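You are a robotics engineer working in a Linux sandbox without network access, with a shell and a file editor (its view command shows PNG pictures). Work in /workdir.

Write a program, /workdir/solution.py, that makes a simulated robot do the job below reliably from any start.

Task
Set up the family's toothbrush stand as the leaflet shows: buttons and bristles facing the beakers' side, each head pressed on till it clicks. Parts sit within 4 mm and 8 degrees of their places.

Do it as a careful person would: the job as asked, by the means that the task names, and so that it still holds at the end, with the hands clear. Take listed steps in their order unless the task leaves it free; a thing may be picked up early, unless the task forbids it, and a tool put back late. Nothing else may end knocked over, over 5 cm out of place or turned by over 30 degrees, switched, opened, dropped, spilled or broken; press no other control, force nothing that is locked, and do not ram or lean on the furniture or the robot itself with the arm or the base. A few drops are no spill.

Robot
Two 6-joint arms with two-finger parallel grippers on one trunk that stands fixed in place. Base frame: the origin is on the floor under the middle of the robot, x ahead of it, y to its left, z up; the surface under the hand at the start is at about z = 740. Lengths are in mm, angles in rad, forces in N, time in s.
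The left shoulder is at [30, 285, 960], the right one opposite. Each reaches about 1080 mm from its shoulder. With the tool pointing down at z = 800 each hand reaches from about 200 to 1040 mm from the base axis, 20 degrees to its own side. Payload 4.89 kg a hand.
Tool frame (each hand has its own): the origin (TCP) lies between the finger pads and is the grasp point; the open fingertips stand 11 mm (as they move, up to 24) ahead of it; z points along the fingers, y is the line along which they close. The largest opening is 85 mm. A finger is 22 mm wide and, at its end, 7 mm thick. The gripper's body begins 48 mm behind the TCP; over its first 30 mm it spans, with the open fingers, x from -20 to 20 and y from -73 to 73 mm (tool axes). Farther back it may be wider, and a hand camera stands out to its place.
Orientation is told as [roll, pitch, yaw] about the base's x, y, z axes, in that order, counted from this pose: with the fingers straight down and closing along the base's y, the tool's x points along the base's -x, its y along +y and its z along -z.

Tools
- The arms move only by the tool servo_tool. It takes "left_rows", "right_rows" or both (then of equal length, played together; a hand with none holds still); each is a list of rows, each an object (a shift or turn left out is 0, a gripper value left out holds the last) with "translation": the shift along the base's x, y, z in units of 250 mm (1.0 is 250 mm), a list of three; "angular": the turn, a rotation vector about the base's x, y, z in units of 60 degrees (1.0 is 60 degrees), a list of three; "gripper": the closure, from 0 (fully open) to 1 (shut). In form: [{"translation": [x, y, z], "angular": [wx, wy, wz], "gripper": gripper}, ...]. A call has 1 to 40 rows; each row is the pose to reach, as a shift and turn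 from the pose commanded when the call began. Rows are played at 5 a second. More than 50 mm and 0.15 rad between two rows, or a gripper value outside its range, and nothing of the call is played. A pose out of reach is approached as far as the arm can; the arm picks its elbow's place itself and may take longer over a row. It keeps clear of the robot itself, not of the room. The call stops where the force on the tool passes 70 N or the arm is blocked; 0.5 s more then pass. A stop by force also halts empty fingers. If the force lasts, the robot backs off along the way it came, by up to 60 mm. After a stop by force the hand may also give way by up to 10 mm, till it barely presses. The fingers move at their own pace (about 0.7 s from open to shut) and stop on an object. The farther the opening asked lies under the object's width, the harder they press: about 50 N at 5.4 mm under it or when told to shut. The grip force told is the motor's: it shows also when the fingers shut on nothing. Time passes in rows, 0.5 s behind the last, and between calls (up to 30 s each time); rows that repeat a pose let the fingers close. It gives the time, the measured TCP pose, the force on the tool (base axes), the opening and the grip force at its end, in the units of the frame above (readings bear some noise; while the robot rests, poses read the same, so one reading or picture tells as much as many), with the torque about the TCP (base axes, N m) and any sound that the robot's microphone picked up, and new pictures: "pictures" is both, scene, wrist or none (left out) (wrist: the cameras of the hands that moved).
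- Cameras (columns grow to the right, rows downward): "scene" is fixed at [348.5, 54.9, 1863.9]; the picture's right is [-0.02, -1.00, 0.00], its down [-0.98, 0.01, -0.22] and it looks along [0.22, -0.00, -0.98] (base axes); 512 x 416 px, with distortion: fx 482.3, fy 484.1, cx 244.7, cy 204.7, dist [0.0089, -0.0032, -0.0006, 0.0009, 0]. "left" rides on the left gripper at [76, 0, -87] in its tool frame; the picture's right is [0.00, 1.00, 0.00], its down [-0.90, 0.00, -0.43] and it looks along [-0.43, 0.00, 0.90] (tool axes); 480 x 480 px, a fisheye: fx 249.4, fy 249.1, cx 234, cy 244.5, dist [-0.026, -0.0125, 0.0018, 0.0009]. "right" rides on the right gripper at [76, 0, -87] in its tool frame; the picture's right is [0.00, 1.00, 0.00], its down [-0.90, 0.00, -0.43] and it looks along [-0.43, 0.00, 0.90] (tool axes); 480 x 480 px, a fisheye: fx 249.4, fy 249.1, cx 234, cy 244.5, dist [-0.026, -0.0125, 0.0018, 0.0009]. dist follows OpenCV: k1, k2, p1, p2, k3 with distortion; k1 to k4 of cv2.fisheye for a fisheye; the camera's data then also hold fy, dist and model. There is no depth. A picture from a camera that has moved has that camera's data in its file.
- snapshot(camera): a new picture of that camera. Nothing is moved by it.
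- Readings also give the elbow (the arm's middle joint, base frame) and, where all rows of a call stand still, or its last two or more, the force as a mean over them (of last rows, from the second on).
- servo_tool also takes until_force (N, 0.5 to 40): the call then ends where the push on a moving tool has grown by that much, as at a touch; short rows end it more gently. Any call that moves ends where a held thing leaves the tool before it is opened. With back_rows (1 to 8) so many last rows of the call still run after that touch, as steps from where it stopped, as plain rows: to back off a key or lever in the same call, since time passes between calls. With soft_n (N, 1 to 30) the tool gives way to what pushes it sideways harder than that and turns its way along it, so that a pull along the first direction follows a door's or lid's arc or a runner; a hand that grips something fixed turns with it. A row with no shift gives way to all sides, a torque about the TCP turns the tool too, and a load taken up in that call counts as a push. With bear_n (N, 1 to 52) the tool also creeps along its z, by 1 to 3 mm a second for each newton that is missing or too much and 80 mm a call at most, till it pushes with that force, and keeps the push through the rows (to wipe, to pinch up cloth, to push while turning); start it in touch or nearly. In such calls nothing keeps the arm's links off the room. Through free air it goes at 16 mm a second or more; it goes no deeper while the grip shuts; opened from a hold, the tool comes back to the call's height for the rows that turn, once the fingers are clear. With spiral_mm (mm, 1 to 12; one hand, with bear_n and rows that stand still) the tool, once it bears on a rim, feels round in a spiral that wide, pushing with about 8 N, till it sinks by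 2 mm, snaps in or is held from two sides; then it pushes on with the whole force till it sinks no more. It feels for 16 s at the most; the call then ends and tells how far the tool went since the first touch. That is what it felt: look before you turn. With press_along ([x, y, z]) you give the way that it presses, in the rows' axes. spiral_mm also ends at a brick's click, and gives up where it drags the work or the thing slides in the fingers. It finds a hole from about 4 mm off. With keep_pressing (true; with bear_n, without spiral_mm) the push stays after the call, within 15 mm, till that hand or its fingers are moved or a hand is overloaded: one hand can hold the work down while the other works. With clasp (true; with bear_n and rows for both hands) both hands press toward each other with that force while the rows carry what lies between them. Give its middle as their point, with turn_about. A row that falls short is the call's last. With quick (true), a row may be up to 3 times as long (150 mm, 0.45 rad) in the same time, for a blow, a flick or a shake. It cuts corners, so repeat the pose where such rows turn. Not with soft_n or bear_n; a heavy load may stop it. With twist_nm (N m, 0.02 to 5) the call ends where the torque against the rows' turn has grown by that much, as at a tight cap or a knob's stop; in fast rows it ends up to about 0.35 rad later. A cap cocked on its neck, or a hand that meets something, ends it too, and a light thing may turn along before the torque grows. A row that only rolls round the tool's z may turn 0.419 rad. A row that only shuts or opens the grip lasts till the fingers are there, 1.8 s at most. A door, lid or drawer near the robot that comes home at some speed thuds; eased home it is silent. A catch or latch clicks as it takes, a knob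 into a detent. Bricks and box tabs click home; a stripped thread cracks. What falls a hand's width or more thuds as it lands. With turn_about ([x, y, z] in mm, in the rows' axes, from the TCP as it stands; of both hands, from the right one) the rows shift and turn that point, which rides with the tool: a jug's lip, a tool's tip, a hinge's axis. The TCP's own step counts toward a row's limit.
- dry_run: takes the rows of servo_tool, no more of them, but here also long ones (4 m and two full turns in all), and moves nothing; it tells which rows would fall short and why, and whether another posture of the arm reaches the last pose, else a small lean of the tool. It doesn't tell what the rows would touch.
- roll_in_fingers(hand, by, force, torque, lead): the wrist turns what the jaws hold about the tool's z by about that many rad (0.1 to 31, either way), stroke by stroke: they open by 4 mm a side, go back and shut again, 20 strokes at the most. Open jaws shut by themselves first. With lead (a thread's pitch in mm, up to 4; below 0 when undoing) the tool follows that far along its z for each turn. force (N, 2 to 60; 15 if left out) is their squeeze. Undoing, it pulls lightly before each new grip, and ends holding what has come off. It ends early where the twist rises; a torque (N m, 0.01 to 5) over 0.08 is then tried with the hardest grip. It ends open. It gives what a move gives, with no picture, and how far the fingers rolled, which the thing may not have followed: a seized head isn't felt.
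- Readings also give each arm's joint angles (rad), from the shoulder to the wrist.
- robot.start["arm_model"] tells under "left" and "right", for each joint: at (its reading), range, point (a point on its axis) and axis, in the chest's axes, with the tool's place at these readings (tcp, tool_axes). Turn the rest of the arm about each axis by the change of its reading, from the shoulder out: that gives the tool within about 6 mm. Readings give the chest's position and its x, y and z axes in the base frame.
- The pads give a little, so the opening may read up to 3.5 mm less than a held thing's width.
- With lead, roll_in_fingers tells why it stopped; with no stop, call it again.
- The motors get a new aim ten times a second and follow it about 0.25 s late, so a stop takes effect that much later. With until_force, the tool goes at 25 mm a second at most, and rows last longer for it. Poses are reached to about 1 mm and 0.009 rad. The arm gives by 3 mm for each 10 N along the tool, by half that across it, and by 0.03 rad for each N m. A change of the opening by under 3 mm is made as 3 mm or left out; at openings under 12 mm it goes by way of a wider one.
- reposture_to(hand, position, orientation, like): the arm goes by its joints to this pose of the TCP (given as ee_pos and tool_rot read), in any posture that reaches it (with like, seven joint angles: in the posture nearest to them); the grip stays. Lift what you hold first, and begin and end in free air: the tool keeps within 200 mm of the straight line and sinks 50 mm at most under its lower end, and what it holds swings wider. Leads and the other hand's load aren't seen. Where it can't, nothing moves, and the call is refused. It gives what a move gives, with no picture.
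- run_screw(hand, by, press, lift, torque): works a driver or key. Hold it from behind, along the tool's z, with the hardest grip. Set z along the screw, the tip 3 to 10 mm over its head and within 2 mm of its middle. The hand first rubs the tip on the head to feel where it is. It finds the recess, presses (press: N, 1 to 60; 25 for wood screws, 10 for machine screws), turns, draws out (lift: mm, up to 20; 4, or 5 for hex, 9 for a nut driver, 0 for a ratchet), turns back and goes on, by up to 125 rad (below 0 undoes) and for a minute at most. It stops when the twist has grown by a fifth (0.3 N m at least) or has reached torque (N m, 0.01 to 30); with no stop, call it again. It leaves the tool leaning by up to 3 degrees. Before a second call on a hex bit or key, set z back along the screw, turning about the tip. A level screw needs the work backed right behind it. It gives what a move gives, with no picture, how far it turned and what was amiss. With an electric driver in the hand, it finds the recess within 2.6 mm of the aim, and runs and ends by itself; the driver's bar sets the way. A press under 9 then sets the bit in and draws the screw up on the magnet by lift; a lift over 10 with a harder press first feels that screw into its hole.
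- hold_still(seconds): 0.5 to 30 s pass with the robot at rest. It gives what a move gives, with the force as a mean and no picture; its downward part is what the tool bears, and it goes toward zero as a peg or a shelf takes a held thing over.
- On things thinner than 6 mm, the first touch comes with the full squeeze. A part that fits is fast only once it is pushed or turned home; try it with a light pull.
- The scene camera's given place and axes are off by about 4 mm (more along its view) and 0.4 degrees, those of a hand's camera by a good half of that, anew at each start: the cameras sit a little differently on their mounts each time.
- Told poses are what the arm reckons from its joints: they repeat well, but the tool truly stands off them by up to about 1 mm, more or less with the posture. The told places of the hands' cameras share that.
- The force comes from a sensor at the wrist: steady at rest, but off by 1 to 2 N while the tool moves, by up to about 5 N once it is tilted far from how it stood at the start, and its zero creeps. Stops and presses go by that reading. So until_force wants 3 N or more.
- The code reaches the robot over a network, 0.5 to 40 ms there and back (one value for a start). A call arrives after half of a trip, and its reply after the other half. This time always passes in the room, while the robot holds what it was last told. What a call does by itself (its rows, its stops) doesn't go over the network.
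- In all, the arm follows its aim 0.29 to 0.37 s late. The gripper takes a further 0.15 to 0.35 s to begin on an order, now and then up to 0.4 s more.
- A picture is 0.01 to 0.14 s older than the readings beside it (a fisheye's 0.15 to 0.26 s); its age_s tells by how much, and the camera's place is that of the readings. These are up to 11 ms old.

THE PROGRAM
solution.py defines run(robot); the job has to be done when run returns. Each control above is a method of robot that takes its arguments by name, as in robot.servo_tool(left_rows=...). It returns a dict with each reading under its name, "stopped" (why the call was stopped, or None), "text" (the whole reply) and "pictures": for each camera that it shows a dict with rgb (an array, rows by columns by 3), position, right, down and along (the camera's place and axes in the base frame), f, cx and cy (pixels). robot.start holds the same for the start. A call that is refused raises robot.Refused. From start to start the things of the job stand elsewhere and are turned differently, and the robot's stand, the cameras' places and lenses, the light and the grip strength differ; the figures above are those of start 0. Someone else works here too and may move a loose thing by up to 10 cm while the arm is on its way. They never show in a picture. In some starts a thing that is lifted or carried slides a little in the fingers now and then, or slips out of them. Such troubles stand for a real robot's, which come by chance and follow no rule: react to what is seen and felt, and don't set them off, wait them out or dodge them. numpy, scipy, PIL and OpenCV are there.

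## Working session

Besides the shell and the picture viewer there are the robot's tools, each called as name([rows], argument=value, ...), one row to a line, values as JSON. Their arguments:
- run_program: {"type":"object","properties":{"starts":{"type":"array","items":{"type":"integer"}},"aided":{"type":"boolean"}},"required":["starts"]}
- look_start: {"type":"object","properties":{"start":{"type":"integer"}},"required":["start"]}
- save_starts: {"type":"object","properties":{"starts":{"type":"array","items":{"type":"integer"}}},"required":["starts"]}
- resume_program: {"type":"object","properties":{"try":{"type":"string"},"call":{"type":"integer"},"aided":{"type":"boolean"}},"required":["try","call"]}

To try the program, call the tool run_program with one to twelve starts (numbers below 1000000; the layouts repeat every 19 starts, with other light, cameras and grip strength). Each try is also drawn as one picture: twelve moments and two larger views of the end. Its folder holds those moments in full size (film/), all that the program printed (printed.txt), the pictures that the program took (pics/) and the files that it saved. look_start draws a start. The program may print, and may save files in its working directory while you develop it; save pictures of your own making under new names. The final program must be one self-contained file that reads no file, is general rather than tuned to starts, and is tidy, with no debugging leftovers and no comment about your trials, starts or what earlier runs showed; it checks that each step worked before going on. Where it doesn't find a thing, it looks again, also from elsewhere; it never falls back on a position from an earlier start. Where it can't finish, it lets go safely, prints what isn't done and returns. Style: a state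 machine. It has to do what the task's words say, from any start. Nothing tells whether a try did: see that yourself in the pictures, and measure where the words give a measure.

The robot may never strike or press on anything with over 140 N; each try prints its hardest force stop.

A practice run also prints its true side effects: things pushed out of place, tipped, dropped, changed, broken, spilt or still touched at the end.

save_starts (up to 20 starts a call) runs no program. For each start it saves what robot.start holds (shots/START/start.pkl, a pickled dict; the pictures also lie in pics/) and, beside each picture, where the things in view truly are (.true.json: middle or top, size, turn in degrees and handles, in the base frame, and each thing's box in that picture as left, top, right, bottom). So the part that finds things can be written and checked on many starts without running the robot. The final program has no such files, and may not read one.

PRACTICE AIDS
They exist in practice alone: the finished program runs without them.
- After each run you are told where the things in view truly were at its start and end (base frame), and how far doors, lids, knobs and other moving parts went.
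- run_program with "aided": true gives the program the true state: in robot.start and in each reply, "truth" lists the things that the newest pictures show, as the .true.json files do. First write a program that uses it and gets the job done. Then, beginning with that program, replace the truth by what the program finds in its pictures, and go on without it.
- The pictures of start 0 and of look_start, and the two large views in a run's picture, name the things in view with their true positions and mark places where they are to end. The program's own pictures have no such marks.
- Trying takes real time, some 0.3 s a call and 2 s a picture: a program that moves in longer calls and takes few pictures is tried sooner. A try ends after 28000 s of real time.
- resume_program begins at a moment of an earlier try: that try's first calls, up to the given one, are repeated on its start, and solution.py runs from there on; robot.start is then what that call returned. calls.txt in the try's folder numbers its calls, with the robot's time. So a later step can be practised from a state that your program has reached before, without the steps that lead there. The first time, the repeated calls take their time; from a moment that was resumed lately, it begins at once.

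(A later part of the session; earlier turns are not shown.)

```bash
cd /workdir && cat src/job.py src/motion.py
```

```text
# ---------------------------------------------------------------- the leaflet's steps

@dataclass(eq=False)
class Step:
    name: str
    shape: Shape
    colour: str
    onto: object            # the stand, the step whose part carries this one, or None for the table
    seat: np.ndarray        # the part's pose on that
    entry: float            # how high over its seat the part first meets it
    clicks: bool = False
    over: float = 0.0       # how high over its seat it passes what it is to cover
    thing: Thing = None     # the part, once the step is done
    stray: Thing = None     # a part that was brought here and doesn't sit right

    @property
    def base(self):
        return self.onto.thing if isinstance(self.onto, Step) else self.onto

    @property
    def goal(self):
        return self.seat if self.base is None else self.base.pose @ self.seat

    @property
    def hover(self):
        return max(self.entry, self.over) + 6


def set_down(thing, T):
    return Step(f"setting the {thing.name} down", thing.shape, thing.colour, None, T, 0.0)


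def leaflet_steps(stand):
    handles = [Step(f"{colour} handle", HANDLE, colour, stand, pose(x, y, HOLE_FLOOR), STAND_TOP - HOLE_FLOOR)
               for colour, (x, y) in SOCKETS.items()]
    rings = [Step(f"{h.colour} ring", RING, h.colour, h, pose(z=HANDLE_SHOULDER), HANDLE_LENGTH - HANDLE_SHOULDER)
             for h in handles]
    home = HANDLE_SHOULDER + RING_HEIGHT
    heads = [Step(f"head on the {h.name}", HEAD, None, h, pose(z=home), HANDLE_LENGTH - home, True) for h in handles]
    covers = [Step(f"cover on the {h.onto.name}", COVER, None, h, pose(0, -5.3, HEAD_LENGTH + 2 - COVER_HEIGHT),
                   COVER_HEIGHT - 2) for h in heads]
    spares = [Step(f"spare head {k}", HEAD, None, stand, pose(x, y, PEG_FOOT), PEG_TOP - PEG_FOOT, True)
              for k, (x, y) in enumerate(PEGS, 1)]
    hood = Step("hood", HOOD, None, stand, pose(*RECESS, RECESS_FLOOR), STAND_TOP - RECESS_FLOOR,
                over=PEG_FOOT + HEAD_LENGTH - RECESS_FLOOR)
    beakers = [Step(f"{colour} beaker", BEAKER, colour, stand, pose(x, y, HOLE_FLOOR), STAND_TOP - HOLE_FLOOR)
               for colour, (x, y) in BEAKER_HOLES.items()]
    tube = Step("tube", TUBE, None, stand, pose(*TUBE_HOLE, HOLE_FLOOR), STAND_TOP - HOLE_FLOOR)
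    return handles + rings + heads + covers + spares + [hood] + beakers + [tube]


# ---------------------------------------------------------------- what stands where

TRAVEL_HEIGHT = 1010.0
PARK = {1: tool_down(330, 450, MAX_HEIGHT), -1: tool_down(330, -340, MAX_HEIGHT)}


def free_lift(thing, T, tool):
    """How far the open hand has to rise till its fingertips are over the thing."""
    top = max(apply(frame, [0, 0, z * size[2]])[2] for frame, size in thing.blocks(T) for z in (-1, 1))
    return max(top, apply(T, thing.shape.corners)[:, 2].max()) + 10 - apply(tool, [[-11, 0, 24], [11, 0, 24]])[:, 2].min()


class Scene:
    """The things of the job as the cameras last showed them, and the ways of moving them."""

    def __init__(self):
        self.room = None
        self.failed = collections.Counter()
        self.stand, self.rack = Thing("stand", STAND), Thing("rack", RACK)
        self.steps = leaflet_steps(self.stand)
        order = (HEAD, HANDLE, BEAKER, TUBE, HOOD, COVER, RING)
        names = dict(zip(order, ("head", "handle", "beaker", "tube", "hood", "cover", "ring")))
        self.parts = [Thing(f"{step.colour or ''} {names[step.shape]}".strip(), step.shape, step.colour)
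                      for step in sorted(self.steps, key=lambda step: order.index(step.shape))]

    @property
    def known(self):
        return [thing for thing in [self.stand, self.rack] + self.parts if thing.found]

    @property
    def open_steps(self):
        return [step for step in self.steps if step.thing is None]

    def blocks(self, *left_out):
        fixed = self.room.blocks if self.room else []
        return fixed + [b for thing in self.known if thing not in left_out for b in thing.blocks()]

    def obstacles(self, side, other_tool, *left_out):
        return self.blocks(*left_out) + (self.room.walls if self.room else []) + arm_blocks(-side, other_tool)

    def is_gone(self, thing, views):
        """Whether the views show the thing's place well, and no such thing there."""
        (score,), (amount,) = support(thing, [thing.pose], views, self.blocks(thing))
        return amount > 0.6 and score < 0.12

    def forget(self, thing):
        thing.put(None)
        for step in self.steps:
            if thing in (step.thing, step.stray):
                step.thing = step.stray = None
        for part in self.parts:
            if part.base is thing:
                self.forget(part)

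    def find_stand(self, views):
        self.room = self.room or Room(views)
        self._find_base(self.stand, views)

    def _find_base(self, thing, views):
        if thing.found:
            result = fit(thing, thing.pose, views, self.blocks(thing), reach=4)
            if result.share > 0.4:
                return thing.put(result.pose)
        earlier = thing.pose if thing.found else None
        thing.put(None)
        self._search(thing, views, [np.eye(4)])
        if thing.found and thing is self.rack and earlier is not None and thing.pose[:3, 0] @ earlier[:3, 0] < 0:
            thing.put(thing.pose @ pose(yaw=np.pi))

    def _search(self, thing, views, rests, on_stand=False):
        blocks = self.blocks(thing)

        def allowed(spots):
            if on_stand:
                inside = block_distance(self.stand.blocks(), spots * [1, 1, 0] + UP * TABLE) < 1
            else:
                inside = self.room.on_table(spots)
            return inside & (block_distance(blocks, spots) > 3)

        best = search(thing, views, blocks, allowed, [pose(z=STAND_TOP * on_stand) @ rest for rest in rests])
        if best:
            thing.put(best[0].pose)

    def _search_rack(self, head, views):
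        blocks = self.blocks(self.rack)
        for x in RACK_PEGS:
            T = self.rack.pose @ pose(x, 0, RACK_TOP)
            if block_distance(blocks, apply(T, [[0, 0, 15]]))[0] > 0:
                result = fit(head, face_forward(head, T, views, blocks), views, blocks, (1.5, 1.5, 1e-3, 1e-5, 1e-5, 0.1), 3)
                if support(head, [result.pose], views, blocks)[0][0] > 0.22:
                    return head.put(result.pose, self.rack)

    def update(self, views, carried=None):
        """Checks each thing against the views, and looks for those that are not where they were."""
        first = not self.room.leaflet.found
        self._find_base(self.stand, views)
        if first and self.stand.found:
            self.room.find_leaflet(views, self.stand.blocks())
        self._find_base(self.rack, views)
        if not self.stand.found:
            return
        for part in self.parts:
            if part.found and self.is_gone(part, views):
                log("gone", part.name)  # dbg
                self.forget(part)
            elif part.found and part.base is None:
                result = fit(part, part.pose, views, self.blocks(part), reach=4)
                part.put(result.pose if result.share > 0.35 else None)
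        missing = [part for part in self.parts if not part.found and part is not carried]
        for part in missing:
            if part.shape is HEAD and self.rack.found:
                self._search_rack(part, views)
            if not part.found:
                self._search(part, views, [np.eye(4)] + ([] if first else part.shape.rests))
            if not part.found and not first:
                self._search(part, views, [np.eye(4)] + part.shape.rests, on_stand=True)
            if not first:  # dbg
                log("sought", part.name, part.found and part.pose[:3].round(2).tolist())  # dbg
        if first:
            self.room.find_clutter(views, self.blocks())

    def moved(self, view, target):
        """A thing near the target that the view doesn't show in its place, or None."""
        for thing in self.known:
            if thing.base is None and norm((thing.pose - target.pose)[:2, 3]) < 250:
                blocks = self.blocks(thing)
                (score,), (amount,) = support(thing, [thing.pose], [view], blocks)
                result = fit(thing, thing.pose, [view], blocks, reach=4)  # dbg
                if amount > 0.3 and (score < 0.25 or result.share < 0.5):  # dbg
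                    log("  weak", thing.name, round(score, 2), round(amount, 2), round(result.share, 2), result.count)  # dbg
                if amount > 0.6 and score < 0.1:
                    return thing
        return None

    def refine(self, thing, view, gain=0.0):
        """Measures a thing, and what it stands in, afresh from a close view. Tells whether it was made out."""
        based = thing.base is not None and self.refine(thing.base, view, gain)
        start = frame = thing.pose
        if thing is self.stand:
            start = frame = pose(*start[:2, 3], TABLE, yaw_of(start))
            spread, gain = (3, 3, 1, 1e-4, 1e-4, 0.02), -1
        elif thing.base is None:
            spread, frame = (3, 3, 1e-3, 1e-5, 1e-5, 0.15), pose(*apply(start, thing.shape.middle))
        elif thing.base is self.rack:
            spread = (0.7, 0.7, 1e-3, 1e-5, 1e-5, 0.15)
        elif thing.base is self.stand:
            return based    # its hole tells its place better than its outline, which mirrors the white stand
        else:
            spread = (0.6, 0.6, 1e-3, 1e-5, 1e-5, 0.02)
        result = refit(thing, start, view, self.blocks(thing), spread, frame, gain)
        keep(view, thing, start, result.pose, self)  # dbg
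        if result.good:
            thing.put(result.pose, thing.base)
        return based or result.share > 0.35 and result.count >= 12

    def candidates(self, step):
        if step.stray:
            return [step.stray]
        used = [s.thing or s.stray for s in self.steps]
        return [p for p in self.parts if p.found and p.shape is step.shape and p.colour == step.colour and p not in used]

    def _costs(self, side, thing, T, base, opened, lift):
        """The grips' costs for the thing at T on that base."""
        touching = [t for t in self.known if t is not thing and base is not None
                    and (t is base or t is base.base or t.base is base) and t.shape in (HANDLE, RING, HEAD)
                    and base.shape not in (STAND, RACK)]
        grip = GRIPS[thing.shape][0]
        lift = max(lift, free_lift(thing, T, T @ grip.grasp(0, 0)) if T[2, 2] > 0.9 else 40)
        return grip_costs(side, thing, T, lift, opened and base is not self.stand,
                          self.obstacles(side, PARK[-side], thing, *touching), [b for t in touching for b in t.blocks()])

    def _has_routes(self, step, plan):
        """Whether there is a free way to the part, from there to its goal, and away again."""
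        side, thing, grip = plan.side, plan.thing, plan.grip
        seated = step.goal @ pose(yaw=plan.spin)
        pick, place = thing.pose @ plan.grasp, seated @ plan.grasp
        others = self.obstacles(side, PARK[-side], thing)
        loaded = np.vstack([hand_balls(round(grip.width)), load_balls(thing, inverse(plan.grasp))])
        for T, tool, gap in ((thing.pose, pick, grip.opening), (seated, place, grip.release)):
            clear = shifted(tool, UP * free_lift(thing, T, tool))
            if not route(side, PARK[side], clear, hand_balls(round(gap)), others + thing.blocks(T), TRAVEL_HEIGHT):
                return False
        return bool(route(side, shifted(pick, UP * self.lift_off(thing)), shifted(place, UP * step.hover), loaded, others))

    def lift_off(self, thing):
        """How far a thing has to rise to be free of what it stands in."""
        if thing.base in (None, self.rack):
            return 30.0
        return max(step.hover for step in self.steps if step.shape is thing.shape) + 4

    def _first_workable(self, step, plans):
        ranked = sorted(plans, key=lambda plan: plan.cost + 2 * self.failed[plan.key])
        return next((plan for plan in ranked[:30] if self._has_routes(step, plan)), None)

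    def plan(self, step):
        """The best way of doing the step with one grip, or None."""
        plans = []
        for side in (1, -1):
            places = None
            for thing in self.candidates(step):
                places = places or self._costs(side, thing, step.goal, step.base, False, step.hover)
                picks = self._costs(side, thing, thing.pose, thing.base, True, self.lift_off(thing))
                plans += pair_up(side, thing, picks, places, yaw_of(step.goal) - yaw_of(thing.pose))
        return self._first_workable(step, plans)

    def free_spots(self, thing, count, near=(620, 0)):
        """Spots on the table with room round them; unless told otherwise, within easy reach of both hands."""
        spots = CELLS[::5, ::5].reshape(-1, 3)
        spots = spots[self.room.on_table(spots, 70)]
        room = block_distance(self.blocks(thing), spots + UP * 10)
        merit = np.minimum(room, 90) - 0.15 * norm(spots[:, :2] - near)
        chosen = []
        for spot in spots[np.argsort(-np.where(room > 45, merit, -np.inf))[:np.sum(room > 45)]]:
            if len(chosen) < count and all(norm(spot - other) > 100 for other in chosen):
                chosen.append(spot)
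        return chosen

    def relay(self, step):
        """A step that first sets the part down where it is handier: (cost of both moves, that step, its plan)."""
        sides = (1, -1)
        options = []
        for thing in self.candidates(step)[:2]:
            picks = {side: self._costs(side, thing, thing.pose, thing.base, True, self.lift_off(thing)) for side in sides}
            places = {side: self._costs(side, thing, step.goal, step.base, False, step.hover) for side in sides}
            for rests in ([np.eye(4)], thing.shape.rests):
                yaws = np.arange(0, 360, 45) * DEG if thing.shape.symmetry or rests is thing.shape.rests else [0]
                for spot, yaw, rest in itertools.product(self.free_spots(thing, 2), yaws, rests):
                    T = pose(*spot, yaw) @ rest
                    between = {side: self._costs(side, thing, T, None, True, 30) for side in sides}
                    first, second = ([plan for side in sides for plan in pair_up(side, thing, a[side], b[side], 0.0)]
                                     for a, b in ((picks, between), (between, places)))
                    if first and second:
                        options.append((min(p.cost for p in first) + min(p.cost for p in second), set_down(thing, T), first))
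                if options:
                    break
        for cost, stop, plans in sorted(options, key=lambda option: option[0])[:5]:
            plan = self._first_workable(stop, plans)
            if plan:
                return cost, stop, plan
        return np.inf, None, None

    def choose(self, step):
        """The next move towards doing the step: (step, plan), directly or by way of the table."""
        plan = self.plan(step)
        if plan is None or plan.cost > 8:
            cost, stop, first = self.relay(step)
            if cost + 2 < (plan.cost if plan else np.inf):
                return stop, first
        return step, plan
# ---------------------------------------------------------------- the hands

class Trouble(Exception):
    """Something did not go as it should; the job looks at it afresh."""


class Hand:
    """One arm with its gripper and camera. It keeps the pose that it last commanded, as rows count from there."""

    def __init__(self, robot, name):
        self.robot, self.name = robot, name
        self.side = 1 if name == "left" else -1
        self.mount = CAMERA_MOUNT
        self.calibrated = False
        self.load = None            # the thing in the fingers
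        self.held = None            # its pose in the tool frame
        self.heard = ""
        self.zero = np.zeros(3)
        self._read(robot.start)
        self.aim = self.pose

    def _read(self, reply):
        self.pose = pose(*reply[self.name + "_ee_pos"])
        self.pose[:3, :3] = Rotation.from_euler("xyz", reply[self.name + "_tool_rot"]).as_matrix() @ DOWN[:3, :3]
        self.gap = reply[self.name + "_finger_gap"]
        self.squeeze = reply[self.name + "_grip_force"]
        self.force = reply[self.name + "_contact_force"] - self.zero
        self.heard += " ".join(line for line in reply.get("text", "").splitlines() if line.startswith("heard"))
        self.picture = reply.get("pictures", {}).get(self.name)

    def play(self, poses, gap=None, look=False, **options):
        """Plays the poses as rows. Returns why the arm stopped short, or None."""
        poses = list(poses) + [poses[-1]] * (2 if look else 1)
        while poses:
            batch, poses = poses[:40], poses[40:]
            rows = [{"translation": ((T[:3, 3] - self.aim[:3, 3]) / 250).tolist(),
                     "angular": (Rotation.from_matrix(T[:3, :3] @ self.aim[:3, :3].T).as_rotvec() / (60 * DEG)).tolist()}
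                    for T in batch]
            if gap is not None:
                rows[0]["gripper"] = float(np.clip(1 - gap / FULL_GAP, 0, 1))
            pictures = "wrist" if look and not poses else "none"
            reply = self.robot.servo_tool(**{self.name + "_rows": rows}, pictures=pictures, **options)
            self._read(reply)
            self.aim = self.pose if reply["stopped"] else batch[-1]
            if reply["stopped"]:
                return reply["stopped"]
        return None

    def line(self, goal, step):
        """Poses from the commanded one straight to the goal, at most step mm apart."""
        shift = goal[:3, 3] - self.aim[:3, 3]
        spin = Rotation.from_matrix(goal[:3, :3] @ self.aim[:3, :3].T).as_rotvec()
        count = int(max(norm(shift) / step, norm(spin) / min(0.14, 0.012 * step))) + 1
        return [pose(*self.aim[:3, 3] + shift * k) @ turn(*spin * k) @ pose(*-self.aim[:3, 3]) @ self.aim
                for k in np.linspace(0, 1, count + 1)[1:]]

    def move(self, goal, step=12.0, **options):
        self._run(self.line(goal, step), **options)

    def tare(self):
        self.zero, self.force = self.zero + self.force, np.zeros(3)

    def touch(self, goal, force, step, **options):
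        """Goes straight towards the goal till something pushes back; tells whether it did."""
        start, way = self.aim, unit((goal - self.aim)[:3, 3])
        stopped = self.play(self.line(goal, step), until_force=force, **options)
        if stopped and "as was asked" not in stopped:
            raise Trouble(f"the {self.name} arm {stopped}")
        if stopped:
            self.aim = shifted(start, way * (way @ (self.pose - start)[:3, 3]))
        return bool(stopped)

    def trim(self, view):
        """Makes up for half of what the hand falls short of its commanded pose; the rest comes and goes by itself."""
        log("  trim", brief(inverse(self.aim) @ view.tool))  # dbg
        short = inverse(self.aim) @ view.tool
        self.aim = self.aim @ pose(*short[:3, 3] / 2) @ turn(*Rotation.from_matrix(short[:3, :3]).as_rotvec() / 2)

    def rise(self, height, **options):
        goal = shifted(self.aim, UP * np.clip(MAX_HEIGHT - self.aim[2, 3], 0, height))
        self.move(within_reach(self.side, goal[None], MAX_STRETCH + 4)[0], 8, **options)

    def follow(self, tools, room, **options):
        """Follows a path, the more slowly the less room there is."""
        pace = np.clip(8 + minimum_filter1d(room, 9), 12, 46)
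        rows = [self.aim]
        for T, following, step in zip(tools, tools[1:], pace):
            spin = Rotation.from_matrix(following[:3, :3] @ rows[-1][:3, :3].T).magnitude()
            if norm(following[:3, 3] - rows[-1][:3, 3]) > step or spin > 0.14:
                rows.append(T)
        self._run(rows[1:] + [tools[-1]], **options)

    def _run(self, poses, **options):
        stopped = self.play(poses, **options)
        if stopped:
            raise Trouble(f"the {self.name} arm {stopped}")

    def set_gap(self, gap, look=False):
        self._run([self.aim], gap=gap, look=look)

    def view(self):
        picture = self.picture or self.robot.snapshot(camera=self.name)["pictures"][self.name]
        self.picture = None
        return View(picture, self)

    @property
    def is_holding(self):
        return self.squeeze > 4 and self.gap > 6

    @property
    def balls(self):
        own = hand_balls(round(self.gap))
        return own if self.load is None else np.vstack([own, load_balls(self.load, self.held)])
```

```bash
cd /workdir && cat lg.sh; grep -n "" runs/015_start10/log.txt | awk -F: '$1>0' | sed -n '/== hood/,$p' | cut -c1-260 | head -120
```

```text
#!/bin/bash
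# lg.sh run from to [grep-v pattern]
awk -v a=$2 -v b=$3 '{n=substr($1,2,length($1)-2)+0; if(n>=a&&n<=b) print}' runs/$1/log.txt | grep -vE "found \[|trim|${4:-zzzz}" | cut -c1-150
312:[329] == hood right 0 0.1 0
313:[332]   weak tube 0.15 1.0 0.89 102
314:[333]   weak tube 0.18 0.86 0.8 109
315:[333]   refit hood 0.6 0.2 -0.0 / -0.0 -0.0 0.1 0.63 0.72 0.91 401
316:[333]   trim -0.1 0.4 -0.0 / 0.4 -0.2 0.1
317:[336] grip 40.0 17.6 [-1.1  0.4 -0.6]
318:[336]   refit hood -0.2 -0.6 -0.0 / -0.2 -0.2 0.3 0.39 0.57 0.78 238
319:[338] TEXT heard: thud
320:[338] TEXT stopped in row 6 (right hand): the held thing left the tool; the commanded pose is now the measured one
321:[338] PRINT Carry: the right arm stopped in row 6 (right hand): the held thing left the tool; the commanded pose is now the measured one
322:[348] sought hood [[-0.95, 0.0, 0.31, 528.79], [0.31, 0.0, 0.95, -543.94], [0.0, 1.0, -0.0, 760.0]]
323:[348] found [('stand', [717.5, 87.4, 740.2], -108), ('rack', [685.2, -192.1, 740.0], 77), ('head', [748.1, 61.5, 887.2], -109), ('head', [660.4, -5.4, 764.2], -108), ('head', [671.7, 28.8, 764.2], -108), ('head', [766.9, 118.5, 887.2], -108), ('head', [786
324:[348] == hood right 90 8.9 40
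325:[352]   refit hood -0.0 -1.0 -0.0 / -0.0 -0.0 -0.5 0.35 0.48 0.60 146
326:[352]   trim 0.4 0.1 0.8 / 0.2 0.1 -0.1
327:[355] grip 77.4 27.6 [-0.4  1.  -1.8]
328:[355] PRINT Grasp: the fingers don't hold the hood as they should
329:[366] found [('stand', [717.2, 87.4, 740.2], -108), ('rack', [687.3, -181.0, 740.0], 77), ('head', [747.8, 61.5, 887.2], -109), ('head', [660.1, -5.4, 764.2], -108), ('head', [671.5, 28.8, 764.2], -108), ('head', [766.6, 118.5, 887.2], -108), ('head', [786
330:[366] == hood right 90 8.9 50
331:[370]   refit hood -0.4 0.6 0.0 / 0.0 -0.0 -1.2 0.36 0.61 0.72 142
332:[370]   trim 0.3 -0.3 -0.2 / -0.1 -0.1 0.1
333:[373] grip 77.4 27.8 [-0.2  1.1 -2.2]
334:[373] PRINT Grasp: the fingers don't hold the hood as they should
335:[384] found [('stand', [717.9, 87.5, 740.2], -108), ('rack', [687.9, -181.0, 740.0], 77), ('head', [748.5, 61.6, 887.2], -109), ('head', [660.8, -5.3, 764.2], -108), ('head', [672.2, 28.9, 764.2], -108), ('head', [767.3, 118.6, 887.2], -109), ('head', [786
336:[384] == hood right 90 9.5 50
337:[388]   refit hood -1.2 -2.5 0.0 / 0.0 -0.0 0.2 0.24 0.47 0.65 315
338:[388]   trim 0.4 -0.2 -0.3 / 0.1 -0.2 0.0
339:[391] grip 77.4 27.8 [-1.3  0.8 -2.7]
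340:[391] PRINT Grasp: the fingers don't hold the hood as they should
341:[403] found [('stand', [717.1, 86.7, 740.2], -108), ('rack', [687.4, -180.8, 740.0], 77), ('head', [747.7, 60.8, 887.2], -109), ('head', [659.9, -6.0, 764.2], -108), ('head', [671.3, 28.2, 764.2], -108), ('head', [766.6, 117.8, 887.2], -109), ('head', [786
342:[403] == hood right 90 10.1 60
343:[407]   refit hood -0.1 -0.0 0.0 / 0.0 -0.0 -1.7 0.35 0.60 0.72 146
344:[407]   trim -0.2 0.1 0.7 / -0.2 0.1 -0.1
345:[410] grip 77.4 27.8 [-0.7  0.6  1.8]
346:[410] PRINT Grasp: the fingers don't hold the hood as they should
347:[421] found [('stand', [717.4, 87.2, 740.2], -108), ('rack', [687.7, -180.6, 740.0], 77), ('head', [748.0, 61.3, 887.2], -109), ('head', [660.3, -5.5, 764.2], -108), ('head', [671.6, 28.7, 764.2], -108), ('head', [766.8, 118.3, 887.2], -108), ('head', [786
348:[421] == hood right 90 10.2 30
349:[425]   refit hood -0.6 0.1 0.0 / 0.0 -0.0 -1.1 0.41 0.48 0.59 145
350:[425]   trim 0.6 -0.1 0.0 / 0.1 0.0 0.1
351:[428] grip 77.4 27.3 [-1.2  1.  -2.7]
352:[428] PRINT Grasp: the fingers don't hold the hood as they should
353:[439] found [('stand', [717.2, 87.3, 740.2], -108), ('rack', [687.2, -181.0, 740.0], 77), ('head', [747.8, 61.4, 887.2], -109), ('head', [660.1, -5.4, 764.2], -108), ('head', [671.4, 28.8, 764.2], -108), ('head', [766.6, 118.4, 887.2], -109), ('head', [786
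354:[439] == purple beaker left 0 1.1 10
355:[442]   refit purple beaker -0.6 -0.2 0.0 / -0.0 -0.0 1.1 0.54 0.81 0.99 201
356:[442]   trim 0.8 -0.2 0.3 / 0.0 -0.2 -0.0
357:[445] grip 53.8 17.6 [ 0.2 -0.2  0.7]
358:[445]   refit purple beaker 0.3 -0.0 0.0 / 0.1 -0.1 0.8 0.56 0.64 0.84 157
359:[447]   slide -2.0 0.59 0.33
360:[447]   refit stand -0.6 -0.3 0.8 / 0.0 -0.0 0.1 0.76 0.90 1.00 172
361:[447]   trim 0.3 0.1 0.2 / -0.2 0.1 0.1
362:[447]   miss 0.4 -0.5 63.2 / 0.0 -0.2 -0.2
363:[449]   slide -2.0 0.61 0.31
364:[449]   refit stand -0.2 -0.2 0.8 / 0.0 -0.0 -0.1 0.71 0.88 0.95 125
365:[449]   trim 0.2 0.1 -0.2 / -0.2 0.1 0.2
366:[449]   miss 0.3 -0.0 27.2 / 0.0 -0.2 -0.1
367:[452]   insert [0 0] True -0.8 of 22.0 [-0.1 -0.2  1. ]
368:[454]   refit purple beaker 0.6 0.3 -0.4 / -0.1 -0.3 -0.8 0.45 0.63 0.84 118
369:[454]   verify 0.8 0.2 -0.4 / -0.1 -0.3 -0.8 (array([0.6]), array([0.7])) 
370:[454] == teal beaker left 0 1.0 10
371:[457]   refit teal beaker 0.1 0.6 0.0 / -0.0 -0.0 1.9 0.63 0.80 0.97 198
372:[457]   trim -0.9 -0.2 0.1 / 0.1 -0.2 0.2
373:[460] grip 51.5 16.4 [-0.6 -0.1  0.3]
374:[460]   refit teal beaker -0.3 0.2 0.0 / 0.0 -0.1 0.5 0.59 0.66 0.86 152
375:[462]   slide -2.0 0.66 0.20
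376:[462]   refit stand 0.4 0.2 0.4 / 0.0 0.0 0.0 0.69 0.89 0.95 226
377:[462]   trim -0.6 0.2 -0.2 / 0.1 0.2 -0.2
378:[462]   miss -0.1 0.3 64.7 / 0.1 0.3 0.1
379:[464]   slide 2.0 0.56 0.22
380:[464]   refit stand -0.3 -0.0 0.8 / 0.0 -0.0 -0.0 0.69 0.85 0.93 236
381:[464]   trim -0.0 0.6 -0.1 / 0.1 -0.2 -0.1
382:[464]   miss 0.5 -0.2 26.6 / -0.3 -0.1 0.1
383:[467]   insert [0 0] True -1.1 of 22.0 [0.  0.1 1.3]
384:[469]   refit teal beaker -0.1 0.8 -0.5 / 0.3 -0.6 -0.8 0.42 0.65 0.86 121
385:[469]   verify 0.3 1.0 -0.5 / 0.3 -0.6 -0.8 (array([0.4]), array([0.7])) 
386:[469] == tube right 0 0.1 0
387:[472]   weak tube 0.05 1.0 0.73 78
388:[472] PRINT Approach: the tube is not where it was
389:[482] found [('stand', [717.4, 87.4, 740.8], -108), ('rack', [687.7, -180.6, 740.0], 77), ('head', [747.9, 61.5, 887.8], -109), ('head', [660.2, -5.3, 764.8], -108), ('head', [671.6, 28.9, 764.8], -108), ('head', [766.8, 118.5, 887.8], -109), ('head', [786
390:[482] == tube left 0 0.2 0
391:[484]   weak tube 0.11 1.0 0.9 97
392:[485]   weak tube 0.19 1.0 0.75 155
393:[485]   refit tube -0.4 0.7 0.0 / 0.0 0.0 0.6 0.50 0.57 0.75 156
394:[485]   trim -0.5 -0.4 0.3 / 0.2 -0.1 0.1
395:[488] grip 19.2 16.4 [0.1 0.  0.5]
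396:[488]   refit tube -1.0 0.2 0.0 / 0.3 -0.1 -2.3 0.40 0.67 0.89 174
397:[490]   slide 2.0 0.57 0.54
398:[490]   refit stand -0.1 -0.3 0.2 / -0.0 -0.0 -0.1 0.56 0.85 0.91 182
399:[490]   trim -0.1 -0.0 0.0 / 0.2 -0.1 -0.0
400:[490]   miss 0.4 -0.2 64.6 / 0.1 -0.2 0.1
401:[492]   slide 2.0 0.46 0.46
402:[492]   refit stand -0.2 0.1 0.0 / -0.0 -0.0 0.1 0.72 0.80 0.87 149
403:[492]   trim 0.4 -0.3 0.4 / 0.2 0.2 -0.1
404:[492]   miss -0.9 -0.4 26.8 / -0.2 0.2 0.1
405:[495]   insert [0 0] True 0.0 of 22.0 [ 0.  -0.5  1.2]
406:[497]   refit tube -1.0 -0.2 -0.4 / -0.9 -1.7 1.0 0.41 0.40 0.52 92
407:[497]   verify 0.0 -0.0 0.0 / -0.0 -0.0 0.0 (array([0.1]), array([0.9])) 
408:[506] found [('stand', [717.4, 87.5, 740.0], -108), ('rack', [687.7, -180.6, 740.0], 77), ('head', [748.0, 61.6, 887.0], -109), ('head', [660.3, -5.2, 764.0], -108), ('head', [671.6, 29.0, 764.0], -108), ('head', [766.9, 118.6, 887.0], -109), ('head', [786
409:[506] PRINT Not done: hood
410:[507] t 1143.9 cpu 57
```

```bash
cd /workdir && grep -n "" runs/015_start11/log.txt | sed -n '/== cover on the green/,$p' | cut -c1-300 | head -70
```

```text
(no output)
```

```bash
cd /workdir && cat src/geometry.py src/planning.py
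```

```text
"""Sets up the toothbrush stand as its leaflet shows, with the two hand cameras as the only eyes.

Lengths are in mm and angles in rad. A pose is a 4 x 4 matrix. A part's frame has its origin in the
middle of its foot, z up and its front (button, bristles, the stand's beaker side) towards -y.
"""
import collections
import copy
import functools
import itertools
from dataclasses import dataclass, field
from enum import Enum, auto

import cv2
import numpy as np
from scipy.ndimage import minimum_filter1d
from scipy.spatial.transform import Rotation

# ---------------------------------------------------------------- poses

TABLE = 740.0
DEG = np.pi / 180
FAR = 120.0
UP = np.array([0.0, 0.0, 1.0])
DOWN = np.diag([-1.0, 1.0, -1.0, 1.0])


def pose(x=0.0, y=0.0, z=0.0, yaw=0.0):
    c, s = np.cos(yaw), np.sin(yaw)
    return np.array([[c, -s, 0, x], [s, c, 0, y], [0, 0, 1, z], [0, 0, 0, 1.0]])


def turn(x=0.0, y=0.0, z=0.0):
    """The pose that turns by this rotation vector."""
    T = np.eye(4)
    T[:3, :3] = Rotation.from_rotvec([x, y, z]).as_matrix()
    return T


def inverse(T):
    out = np.eye(4)
    out[:3, :3] = T[:3, :3].T
    out[:3, 3] = -T[:3, 3] @ T[:3, :3]
    return out


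def apply(T, points):
    """Points carried by one pose, or by each of a stack of poses."""
    points = np.asarray(points, float)
    if points.ndim == 1:
        return T[..., :3, :3] @ points + T[..., :3, 3]
    return points @ np.swapaxes(T[..., :3, :3], -1, -2) + T[..., None, :3, 3]


def shifted(T, by):
    return pose(*by) @ T


def yaw_of(T):
    return np.arctan2(T[1, 0] - T[0, 1], T[0, 0] + T[1, 1])


def tilt_of(T):
    return np.arccos(np.clip(T[2, 2], -1, 1))


def wrap(angle, period=2 * np.pi):
    return (angle + period / 2) % period - period / 2


def norm(v):
    return np.linalg.norm(v, axis=-1)


def unit(v):
    return v / (norm(v)[..., None] + 1e-12)


def ramp(value, zero, one):
    return np.clip((value - zero) / (one - zero), 0, 1)


# ---------------------------------------------------------------- shapes

def outline(half_x, half_y, radius=None, count=32):
    """Points round a rectangle with rounded corners; with no radius, round an ellipse."""
    angle = (np.arange(count) + 0.5) * 2 * np.pi / count
    way = np.c_[np.cos(angle), np.sin(angle)]
    if radius is None:
        return way * [half_x, half_y]
    return np.sign(way) * [half_x - radius, half_y - radius] + way * radius


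def loft(*sections, frame=np.eye(4)):
    """The corners of a convex piece; a section is its z with a radius or with the measures of an outline."""
    rings = [np.c_[outline(*(s[1:] if len(s) > 2 else s[1:] * 2)), np.full(32, s[0])] for s in sections]
    return apply(frame, np.array(rings).reshape(-1, 3)).reshape(len(sections), 32, 3)


def block(half_x, half_y, low, high, radius=0.0, frame=np.eye(4)):
    """A bounding block with rounded upright edges: its middle's pose and its measures."""
    return frame @ pose(z=(low + high) / 2), np.array([half_x, half_y, (high - low) / 2, radius], float)


def block_distance(blocks, points):
    """How far each point lies outside the nearest block (below 0: inside); only counts up to FAR."""
    points = np.asarray(points, np.float32)
    nearest = np.full(points.shape[:-1], FAR, np.float32)
    if not points.size:
        return nearest
    low, high = points.reshape(-1, 3).min(0), points.reshape(-1, 3).max(0)
    for T, size in blocks:
        middle, half = T[:3, 3], np.abs(T[:3, :3]) @ size[:3]
        if (np.maximum(low - middle, middle - high) - half).max() > FAR:
            continue
        x, y, z, radius = size.tolist()
        q = np.abs((points - middle.astype(np.float32)) @ T[:3, :3].astype(np.float32))
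        a, b, c = q[..., 0] - (x - radius), q[..., 1] - (y - radius), q[..., 2] - z
        side = np.sqrt(np.maximum(a, 0) ** 2 + np.maximum(b, 0) ** 2) + np.minimum(np.maximum(a, b), 0) - radius
        whole = np.sqrt(np.maximum(side, 0) ** 2 + np.maximum(c, 0) ** 2) + np.minimum(np.maximum(side, c), 0)
        nearest = np.minimum(nearest, whole)
    return nearest


def hidden_by(blocks, eye, points, margin=0.0):
    """Which points have one of the blocks between them and the eye."""
    hidden = np.zeros(points.shape[:-1], bool)
    if not len(blocks) or not points.size:
        return hidden
    sight = points.reshape(-1, 3).mean(0) - eye
    spread = norm(points - eye - sight).max()
    middles = np.array([T[:3, 3] for T, _ in blocks]) - eye
    aside = norm(middles - np.clip(middles @ sight / (sight @ sight), 0, 1)[:, None] * sight)
    near = aside < spread + margin + norm(np.array([size[:3] for _, size in blocks]))
    for T, size in itertools.compress(blocks, near):
        start = (eye - T[:3, 3]) @ T[:3, :3]
        way = (points - eye) @ T[:3, :3] + 1e-9
        half = size[:3] + [margin, margin, 0]
        first, second = (-half - start) / way, (half - start) / way
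        enter, leave = np.minimum(first, second).max(-1), np.maximum(first, second).min(-1)
        hidden |= (enter < leave) & (enter < 0.998) & (leave > 0)
    return hidden


@dataclass(eq=False)
class Shape:
    """What a kind of thing looks like (convex pieces), the room it takes and how it can lie."""
    pieces: list                # (colour, corners); colour None is the thing's own
    blocks: list
    symmetry: int               # equal looks in one turn about z; 0 for round things
    rests: list = field(default_factory=list)   # poses on the table other than upright
    marks: list = field(default_factory=list)   # flat patches: (colour, frame, (half x, half y, radius))
    shaded: float = -np.inf     # edges below this height lie in the thing's own shade and tell little

    def __post_init__(self):
        self.corners = np.vstack([piece.reshape(-1, 3) for _, piece in self.pieces])
        self.height = self.corners[:, 2].max()
        self.middle = np.array([0, 0, self.height / 2])


HANDLE_LENGTH, HANDLE_SHOULDER = 159.0, 130.0
RING_HEIGHT, HEAD_LENGTH, COVER_HEIGHT = 9.0, 69.0, 27.5
STAND_TOP, HOLE_FLOOR, RECESS_FLOOR, PEG_FOOT, PEG_TOP = 30.0, 8.0, 23.0, 24.0, 41.0
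SOCKETS = {"pink": (-105.0, 38.0), "blue": (-45.0, 38.0), "green": (15.0, 38.0)}
BEAKER_HOLES = {"purple": (-103.0, -30.0), "teal": (-28.0, -30.0)}
TUBE_HOLE, RECESS = (100.0, 38.0), (88.0, -30.0)
PEGS = [(70.0, -25.0), (106.0, -25.0)]
RACK_TOP, RACK_PEGS = 14.0, [-92.0, -46.0, 0.0, 46.0, 92.0]
FRONT = turn(x=90 * DEG)                        # its z points to the front
FACE = pose(z=62) @ FRONT                       # a head's round face
LEAFLET_FACE = turn(x=-28 * DEG)
TABLE_HALF = np.array([350.0, 675.0])
WALL_GAP, SHELF_DEPTH, SHELF_HEIGHT = 100.0, 340.0, 680.0


def lying(height, roll=0.0, pitch=90 * DEG):
    return pose(z=height) @ turn(y=pitch) @ pose(yaw=roll)


def hole(x, y, *size):
    return "hole", pose(x, y, STAND_TOP), size


STAND = Shape(
    [("white", loft((0, 145, 68, 6), (STAND_TOP, 145, 68, 6)))], [block(145, 68, 0, STAND_TOP, 6)], 1,
    marks=[hole(x, y, 14.5, 12.5, 0.5) for x, y in SOCKETS.values()] + [hole(x, 17, 5, 5, 5) for x, _ in SOCKETS.values()]
    + [hole(x, y, 25.5, 25.5, 25.5) for x, y in BEAKER_HOLES.values()]
    + [hole(*TUBE_HOLE, 14.5, 14.5, 14.5), hole(*RECESS, 38, 21, 0.5)], shaded=STAND_TOP - 1)
RACK = Shape([("wood", loft((0, 115, 22, 1), (RACK_TOP, 115, 22, 1)))], [block(115, 22, 0, RACK_TOP)], 2)
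HANDLE = Shape(
    [(None, loft((0, 12, 10, 6.5), (3, 14, 12, 8), (102, 14, 12, 8), (HANDLE_SHOULDER, 9, 9, 9)))],
    [block(14, 12, 0, 112, 8), block(12, 11, 112, HANDLE_SHOULDER, 9), block(3, 3, HANDLE_SHOULDER, HANDLE_LENGTH, 3)],
    1, [lying(height, k * 90 * DEG) for k, height in enumerate((14, 12, 14, 12))],
    [("button", pose(0, -12.5, 88.5) @ FRONT, (5.5, 6, 5.5)), ("button", pose(0, -12.2, 62) @ FRONT, (1.9, 11, 0.1))])
RING = Shape([(None, loft((0, 8.3), (RING_HEIGHT, 8.3)))], [block(8.3, 8.3, 0, RING_HEIGHT, 8.3)], 0, [lying(8.3)])
HEAD = Shape(
    [("pale", loft((0, 6.6), (23, 6.6), (34, 4.8))), ("pale", loft((34, 4.8), (56, 3.8))),
     ("pale", loft((-3.6, 7), (3.9, 7), frame=FACE)), ("bristle", loft((3.9, 6.1), (12.3, 6.1), frame=FACE))],
    [block(6.6, 6.6, 0, 30, 6.6), block(5, 5, 30, 56, 5), block(7, 7, -4, 12.5, 7, FACE)],
    1, [lying(7, k * 90 * DEG) for k in (0, 1, 2)])
COVER = Shape([("yellow", loft((0, 10.6, 12, 4.5), (COVER_HEIGHT, 10.6, 12, 4.5)))],
              [block(10.6, 12, 0, COVER_HEIGHT, 4)], 2, [lying(10.6), lying(12, 90 * DEG)])
HOOD = Shape([("glass", loft((0, 37, 20, 2), (78, 37, 20, 2)))], [block(37, 20, 0, 78, 2)], 2,
             [lying(37), lying(20, 90 * DEG)], [("glass", pose(z=77.7), (37.4, 20, 2))])
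BEAKER = Shape([(None, loft((0, 23.2), (79.5, 27)))], [block(25, 25, 0, 40, 25), block(27, 27, 40, 80, 27)], 0,
               [lying(23, pitch=87 * DEG)])
TUBE = Shape(
    [("red", loft((29, 15.3), (83, 20, 9.3))), ("pale", loft((83, 20, 9.3), (132, 24.4, 1))),
     ("pale", loft((0, 13.6), (27, 13.6)))],
    [block(14, 14, 0, 26, 14), block(18, 15, 26, 62, 14), block(21, 11, 62, 95, 9), block(24, 7, 95, 132, 4)],
    2, [lying(16, 90 * DEG, 96 * DEG)])
LEAFLET = Shape([("white", loft((0, 211, 0.5, 0.5), (301, 211, 0.5, 0.5), frame=LEAFLET_FACE))],
                [block(212, 110, -20, 302, 0, LEAFLET_FACE @ pose(y=109))], 1)


@dataclass(eq=False)
class Thing:
    name: str
    shape: Shape
    colour: str = None
    local: np.ndarray = None    # its pose on its base, None while it is not found
    base: "Thing" = None        # what it stands in; None for the table

    @property
    def found(self):
        return self.local is not None and (self.base is None or self.base.found)

    @property
    def pose(self):
        return self.local if self.base is None else self.base.pose @ self.local

    def put(self, T, base=None):
        self.base = base
        self.local = T if base is None or T is None else inverse(base.pose) @ T

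    @property
    def pieces(self):
        return [(colour or self.colour, corners) for colour, corners in self.shape.pieces]

    def blocks(self, T=None):
        T = self.pose if T is None else T
        return [(T @ frame, size) for frame, size in self.shape.blocks]


# ---------------------------------------------------------------- the gripper

CAMERA_MOUNT = np.array([[0, -0.9026, -0.4305, 76.2], [1, 0, 0, 0], [0, -0.4305, 0.9026, -87.3], [0, 0, 0, 1.0]])
FULL_GAP = 85.0


def fingertip(gap):
    """How far the fingertips stand ahead of the TCP."""
    return np.sqrt(57.5 ** 2 - (gap / 2 - 5.7) ** 2) - 33.3


def finger_links(gap):
    """One finger as bars in the tool's y-z plane: (from, to, half thickness, half width)."""
    inner, tip = gap / 2, fingertip(gap)
    joint = np.array([inner + 7.5, tip - 44.2])
    heel = joint + [18, -6.5]
    swing = np.arctan2(37, 44) - np.arctan2(joint[0] - 13.2, joint[1] + 77.5)
    knuckle = np.array([30.6, -83.5]) + pose(yaw=swing)[:2, :2] @ [31.5, -4.1]
    return [((inner + 3.75, tip - 3.75), (inner + 3.75, tip - 33.75), 3.75, 11),
            ((inner + 9.5, tip - 22), joint + [1.5, 0], 4.5, 9),
            (joint, heel, 5.5, 9), (heel, knuckle, 6, 11), (knuckle, (30.6, -83.5), 6.5, 11),
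            (joint, (13.2, -77.5), 6, 20)]


def hand_bars(gap):
    """Both fingers and the palm."""
    bars = [((side * a[0], a[1]), (side * b[0], b[1]), thick, wide)
            for a, b, thick, wide in finger_links(gap) for side in (1, -1)]
    return bars + [((-22, -58), (22, -58), 10, 20), ((-30, -74), (30, -74), 12, 24)]
# ---------------------------------------------------------------- reach and clearance

SHOULDER = np.array([60.0, 420.0, 960.0])
UPPER_ARM, FOREARM, WRIST_ASIDE, WRIST_AHEAD, WRIST_TO_TCP = 425.0, 392.0, 134.0, 100.0, 242.0
MAX_STRETCH, MAX_ROLL, MAX_HEIGHT = 804.0, 2.95, 1080.0


def tool_down(x, y, z, yaw=0.0):
    return pose(x, y, z, yaw) @ DOWN


class Posture:
    """How an arm stands for each of a stack of tool poses."""

    def __init__(self, side, tools):
        base = SHOULDER * [1, side, 1]
        along, back = tools[:, :3, 2], -tools[:, :3, 0]
        wrist = tools[:, :3, 3] - WRIST_TO_TCP * along
        span = wrist - base
        self.radius = norm(span[:, :2])
        self.pan = np.arctan2(span[:, 1], span[:, 0]) + side * np.arcsin(np.minimum(1, WRIST_ASIDE / self.radius))
        self.outward = np.c_[np.cos(self.pan), np.sin(self.pan), np.zeros(len(tools))]
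        left = np.cross(UP, self.outward)
        ahead = unit(np.cross(along, left))
        middle = wrist - WRIST_AHEAD * ahead
        root = middle + side * WRIST_ASIDE * left
        self.stretch = norm(root - base)
        self.roll = np.arctan2(-np.sum(np.cross(ahead, back) * along, 1), np.sum(ahead * back, 1))
        bend = (UPPER_ARM ** 2 + self.stretch ** 2 - FOREARM ** 2) / (2 * UPPER_ARM * self.stretch)
        rise = np.arcsin((root - base)[:, 2] / self.stretch) + np.arccos(np.clip(bend, -1, 1))
        elbow = base + UPPER_ARM * (np.cos(rise)[:, None] * self.outward + np.sin(rise)[:, None] * UP)
        self.centres = np.stack([middle, middle - 20 * ahead, (middle + root) / 2]
                                + list(np.linspace(root, elbow, 7)), 1)
        self.radii = np.array([50, 48, 48, 60, 48, 46, 46, 48, 55, 70.0])

    @property
    def reachable(self):
        return (self.stretch <= MAX_STRETCH) & (np.abs(self.roll) <= MAX_ROLL) & (self.radius > 230)


@functools.cache
def hand_balls(gap):
    """The hand with its camera as balls in the tool frame: x, y, z, radius."""
    balls = [(x, side * (gap / 2 + y), fingertip(gap), 0) for x in (-11, 11) for y in (0, 7.5) for side in (1, -1)]
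    for a, b, thick, wide in hand_bars(gap):
        for y, z in np.linspace(a, b, int(norm(np.subtract(b, a)) / (1.6 * thick)) + 2):
            balls += [(x, y, z, thick) for x in np.linspace(thick - wide, wide - thick, 2 + int(wide > 2 * thick))]
    balls += [(0, y, -98, 32) for y in (-12, 12)] + [(0, 0, z, 41) for z in (-125, -155, -185)]
    balls += [(0, 0, z, 50) for z in (-225, -260)] + [(48, 0, -104, 14), (62, 0, -100, 14)]
    balls += [(80 + x, y, -96 + z, 12) for x, y, z in itertools.product((-7, 7), repeat=3)]
    balls += [(-44, y, z, 15) for y in (-10, 10) for z in (-90, -106)]
    return np.array(balls, float)


def load_balls(thing, held):
    """A held thing as points in the tool frame."""
    rings = [np.linspace(a, b, 4)[:, ::4] for _, piece in thing.pieces for a, b in zip(piece, piece[1:])]
    points = apply(held, np.concatenate(rings).reshape(-1, 3))
    return np.c_[points, np.ones(len(points))]


def distance(tools, balls, blocks):
    return (block_distance(blocks, apply(tools, balls[:, :3])) - balls[:, 3]).min(-1)


def clearance(side, tools, balls, blocks):
    """For each tool pose, the room left between the arm with these balls and the blocks or the table."""
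    arm = Posture(side, tools)
    over_table = (apply(tools, balls[:, :3])[..., 2] - balls[:, 3] - TABLE).min(-1)
    return np.min([distance(tools, balls, blocks), (block_distance(blocks, arm.centres) - arm.radii).min(-1),
                   (arm.centres[..., 2] - arm.radii - TABLE).min(-1), 12 * over_table], 0)


def arm_blocks(side, tool):
    arm = Posture(side, tool[None])
    return ([block(r, r, -r, r, r, pose(*c)) for c, r in zip(arm.centres[0], arm.radii)]
            + [block(78, 76, -310, 25, 30, tool @ pose(x=20))])


# ---------------------------------------------------------------- paths

def coordinates(tool):
    """A tool pose as x, y, z, the turn about the upright, and the lean as a rotation vector."""
    upright = tool @ DOWN
    lean = unit(np.cross(UP, upright[:3, 2])) * tilt_of(upright)
    return np.r_[tool[:3, 3], yaw_of(upright), lean[:2]]


def through(corners):
    """Tool poses in small steps through these coordinates, and the leg that each lies on."""
    legs = []
    for a, b in zip(corners, corners[1:]):
        count = int(max(norm(b[:3] - a[:3]) / 7, norm(b[3:] - a[3:]) / 0.04)) + 1
        legs.append(np.linspace(a, b, count + 1)[1:])
    steps = np.vstack(legs)
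    tools = np.tile(np.eye(4), (len(steps), 1, 1))
    turns = Rotation.from_rotvec(np.c_[steps[:, 4:], np.zeros(len(steps))]) * Rotation.from_rotvec(steps[:, 3:4] * UP)
    tools[:, :3, :3], tools[:, :3, 3] = turns.as_matrix() @ DOWN[:3, :3], steps[:, :3]
    return tools, np.repeat(np.arange(len(legs)), [len(leg) for leg in legs])


def within_reach(side, tools, limit=MAX_STRETCH):
    """The poses, each drawn towards the shoulder as far as the arm needs."""
    tools = tools.copy()
    for _ in range(5):
        arm = Posture(side, tools)
        tools[:, :3, 3] -= arm.outward * np.maximum(arm.stretch - limit, 0)[:, None]
    return tools


def route(side, start, goal, balls, blocks, lowest=0.0):
    """A path up, across and down with the room left at each step; None where there is no free one."""
    ends = Posture(side, np.array([start, goal]))
    first, last = coordinates(start), coordinates(goal)
    winding = np.diff(ends.roll + ends.pan)[0]
    last[3] = first[3] + winding + wrap(last[3] - first[3] - winding)
    lowest = min(max(lowest, first[2], last[2]), MAX_HEIGHT)
    best = (5.0, None)
    for detour in (False, True):
        for height in np.linspace(lowest, MAX_HEIGHT, int((MAX_HEIGHT - lowest) / 30) + 2):
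            up, over = first.copy(), last.copy()
            up[2] = over[2] = height
            nearer = [np.r_[min(c[0], 600), c[1:]] for c in (up, over)] if detour else []
            tools, legs = through([first, up, *nearer, over, last])
            tools = within_reach(side, tools, max(MAX_STRETCH, *ends.stretch) + 0.5)
            arm = Posture(side, tools)
            if np.abs(np.unwrap(arm.roll)).max() > 3.08 or arm.radius.min() < 200:
                continue
            room = clearance(side, tools, balls, blocks)
            across = room[(legs > 0) & (legs < legs[-1])].min()
            if room.min() > min(3.0, room[0] - 1, room[-1] - 1) and across > best[0]:
                best = across, (tools, room)
                if across > 24:
                    return best[1]
    return best[1]


def split_at_descent(path):
    """The path as its way up and across, and its way down."""
    tools, room = path
    top = np.flatnonzero(tools[:, 2, 3] > tools[:, 2, 3].max() - 0.5)[-1]
    return (tools[:top + 1], room[:top + 1]), (tools[top:], room[top:])


# ---------------------------------------------------------------- grips

@dataclass(frozen=True)
class Grip:
    turns: tuple        # of the tool about the part's axis, in degrees; at 90 the camera faces the front
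    height: float       # of the spot on the part's axis that the pads close on
    depth: float        # how far the fingertips reach past that spot
    width: float
    squeeze: float      # how far under the width the fingers are sent
    cost: float = 0.0
    corner: float = 0.0  # a leaning hand takes the part this much nearer to the pads' lower corner

    @property
    def opening(self):
        return min(self.width + 15, FULL_GAP)

    @property
    def release(self):
        return self.width + 6

    def grasp(self, yaw, tilt):
        """The tool's pose in the part's frame."""
        return (pose(z=self.height, yaw=yaw) @ turn(y=-tilt) @ DOWN
                @ pose(x=-self.corner * np.sign(tilt), z=self.depth - fingertip(self.width)))


ALL_ROUND = tuple(range(0, 360, 15))
ACROSS, LENGTHWISE = (90, 270), (0, 180)
TILTS = np.array([0, 10, -10, 20, -20, 30, -30, 40, -40, 50, -50, 60, -60, 90, -90]) * DEG
GRIPS = {
    HANDLE: [Grip((90,), 100, 7, 28, 8), Grip((270,), 100, 7, 28, 8, 0.5), Grip(LENGTHWISE, 108, 7, 23.5, 8, 8)],
    RING: [Grip(ALL_ROUND, 5.5, 3.5, 16.3, 3.8, corner=7.5)],
    HEAD: [Grip((90,), 62, 15, 14, 9), Grip((270,), 62, 15, 14, 9, 0.5), Grip(ALL_ROUND, 17, 9, 13.3, 9, 4)],
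    COVER: [Grip(ACROSS, 18, 10, 21.2, 3.7), Grip(LENGTHWISE, 18, 10, 24, 3.7, 0.5)],
    HOOD: [Grip(LENGTHWISE, 64, 14, 40, 3.2), Grip(ACROSS, 64, 14, 74, 3.2, 2)],
    BEAKER: [Grip(ALL_ROUND, 76, 18, 53, 3.5)],
    TUBE: [Grip(LENGTHWISE, 92, 16, 21, 5.3), Grip(ACROSS, 92, 16, 44, 7, 2)],
}


@dataclass
class Plan:
    cost: float
    side: int
    thing: Thing
    grip: Grip
    grasp: np.ndarray   # the tool in the part's frame
    spin: float         # the part's turn about its axis at the goal, where that makes no difference

    @property
    def key(self):
        return self.side, self.thing, self.grip, round(self.grasp[2, 0], 1)


def between_pads(thing, held, plan):
    """The thing's pose in the tool frame once the closing pads have centred it and squared it up."""
    spot = apply(held, UP * plan.grip.height)
    squared = inverse(plan.grasp)
    x, _, z = spot - apply(squared, UP * plan.grip.height)
    return pose(x, 0, z) @ squared


def pose_cost(side, tools, lift, gap, blocks, touching):
    """How awkward each pose is to work at and to leave straight up; infinite where it can't be done."""
    raised = np.array([shifted(tools, UP * height) for height in (0, lift / 2, lift)])
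    arms = [Posture(side, level) for level in raised[::2]]
    lean = np.arccos(np.clip(-tools[:, 2, 2], -1, 1))
    possible = arms[0].reachable & arms[1].reachable & (lean < 62 * DEG)
    cost = np.full(len(tools), np.inf)
    if possible.any():
        poses, balls = raised[:, possible].reshape(-1, 4, 4), hand_balls(gap)
        room = clearance(side, poses, balls, blocks).reshape(3, -1).min(0)
        fits = distance(poses, balls, touching).reshape(3, -1).min(0) > 0.3
        cost[possible] = np.where(fits & (room > 1.5), 6 * ramp(room, 14, 1.5) ** 2, np.inf)
    return (cost + lean / (20 * DEG) + (lean / (45 * DEG)) ** 4 + 0.7 * ramp(arms[1].stretch, 785, MAX_STRETCH)
            + ramp(np.abs(arms[0].roll), 2.6, MAX_ROLL))


def grip_costs(side, thing, T, lift, opened, blocks, touching):
    """For each grip, a table of the costs of its turns (rows) and tilts (columns) on the thing at T."""
    tables = []
    for grip in GRIPS[thing.shape]:
        tools = np.array([T @ grip.grasp(yaw * DEG, tilt) for yaw in grip.turns for tilt in TILTS])
        cost = pose_cost(side, tools, lift, grip.opening if opened else grip.release, blocks, touching + thing.blocks(T))
        cost[np.abs(tools[:, 2, 1]) > 0.2] = np.inf
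        tables.append(cost.reshape(len(grip.turns), -1) + 0.3 * (TILTS < 0))
    return tables


def pair_up(side, thing, picks, places, turned):
    """The plans that a pick and a place allow together; turned is the turn from the one to the other."""
    plans = []
    period = 360 / thing.shape.symmetry if thing.shape.symmetry else 15
    for grip, pick, place in zip(GRIPS[thing.shape], picks, places):
        spin = np.subtract.outer(grip.turns, grip.turns).T
        cost = np.where((spin % period == 0)[..., None], pick[:, None] + place[None], np.inf)
        cost += grip.cost + 0.15 * np.abs(wrap(turned + spin * DEG))[..., None]
        for t, tilt in enumerate(TILTS):
            for index in np.argsort(cost[..., t], axis=None)[:3]:
                a, b = divmod(index, len(grip.turns))
                if np.isfinite(cost[a, b, t]):
                    plans.append(Plan(cost[a, b, t], side, thing, grip, grip.grasp(grip.turns[a] * DEG, tilt),
                                      spin[a, b] * DEG))
    return plans
```

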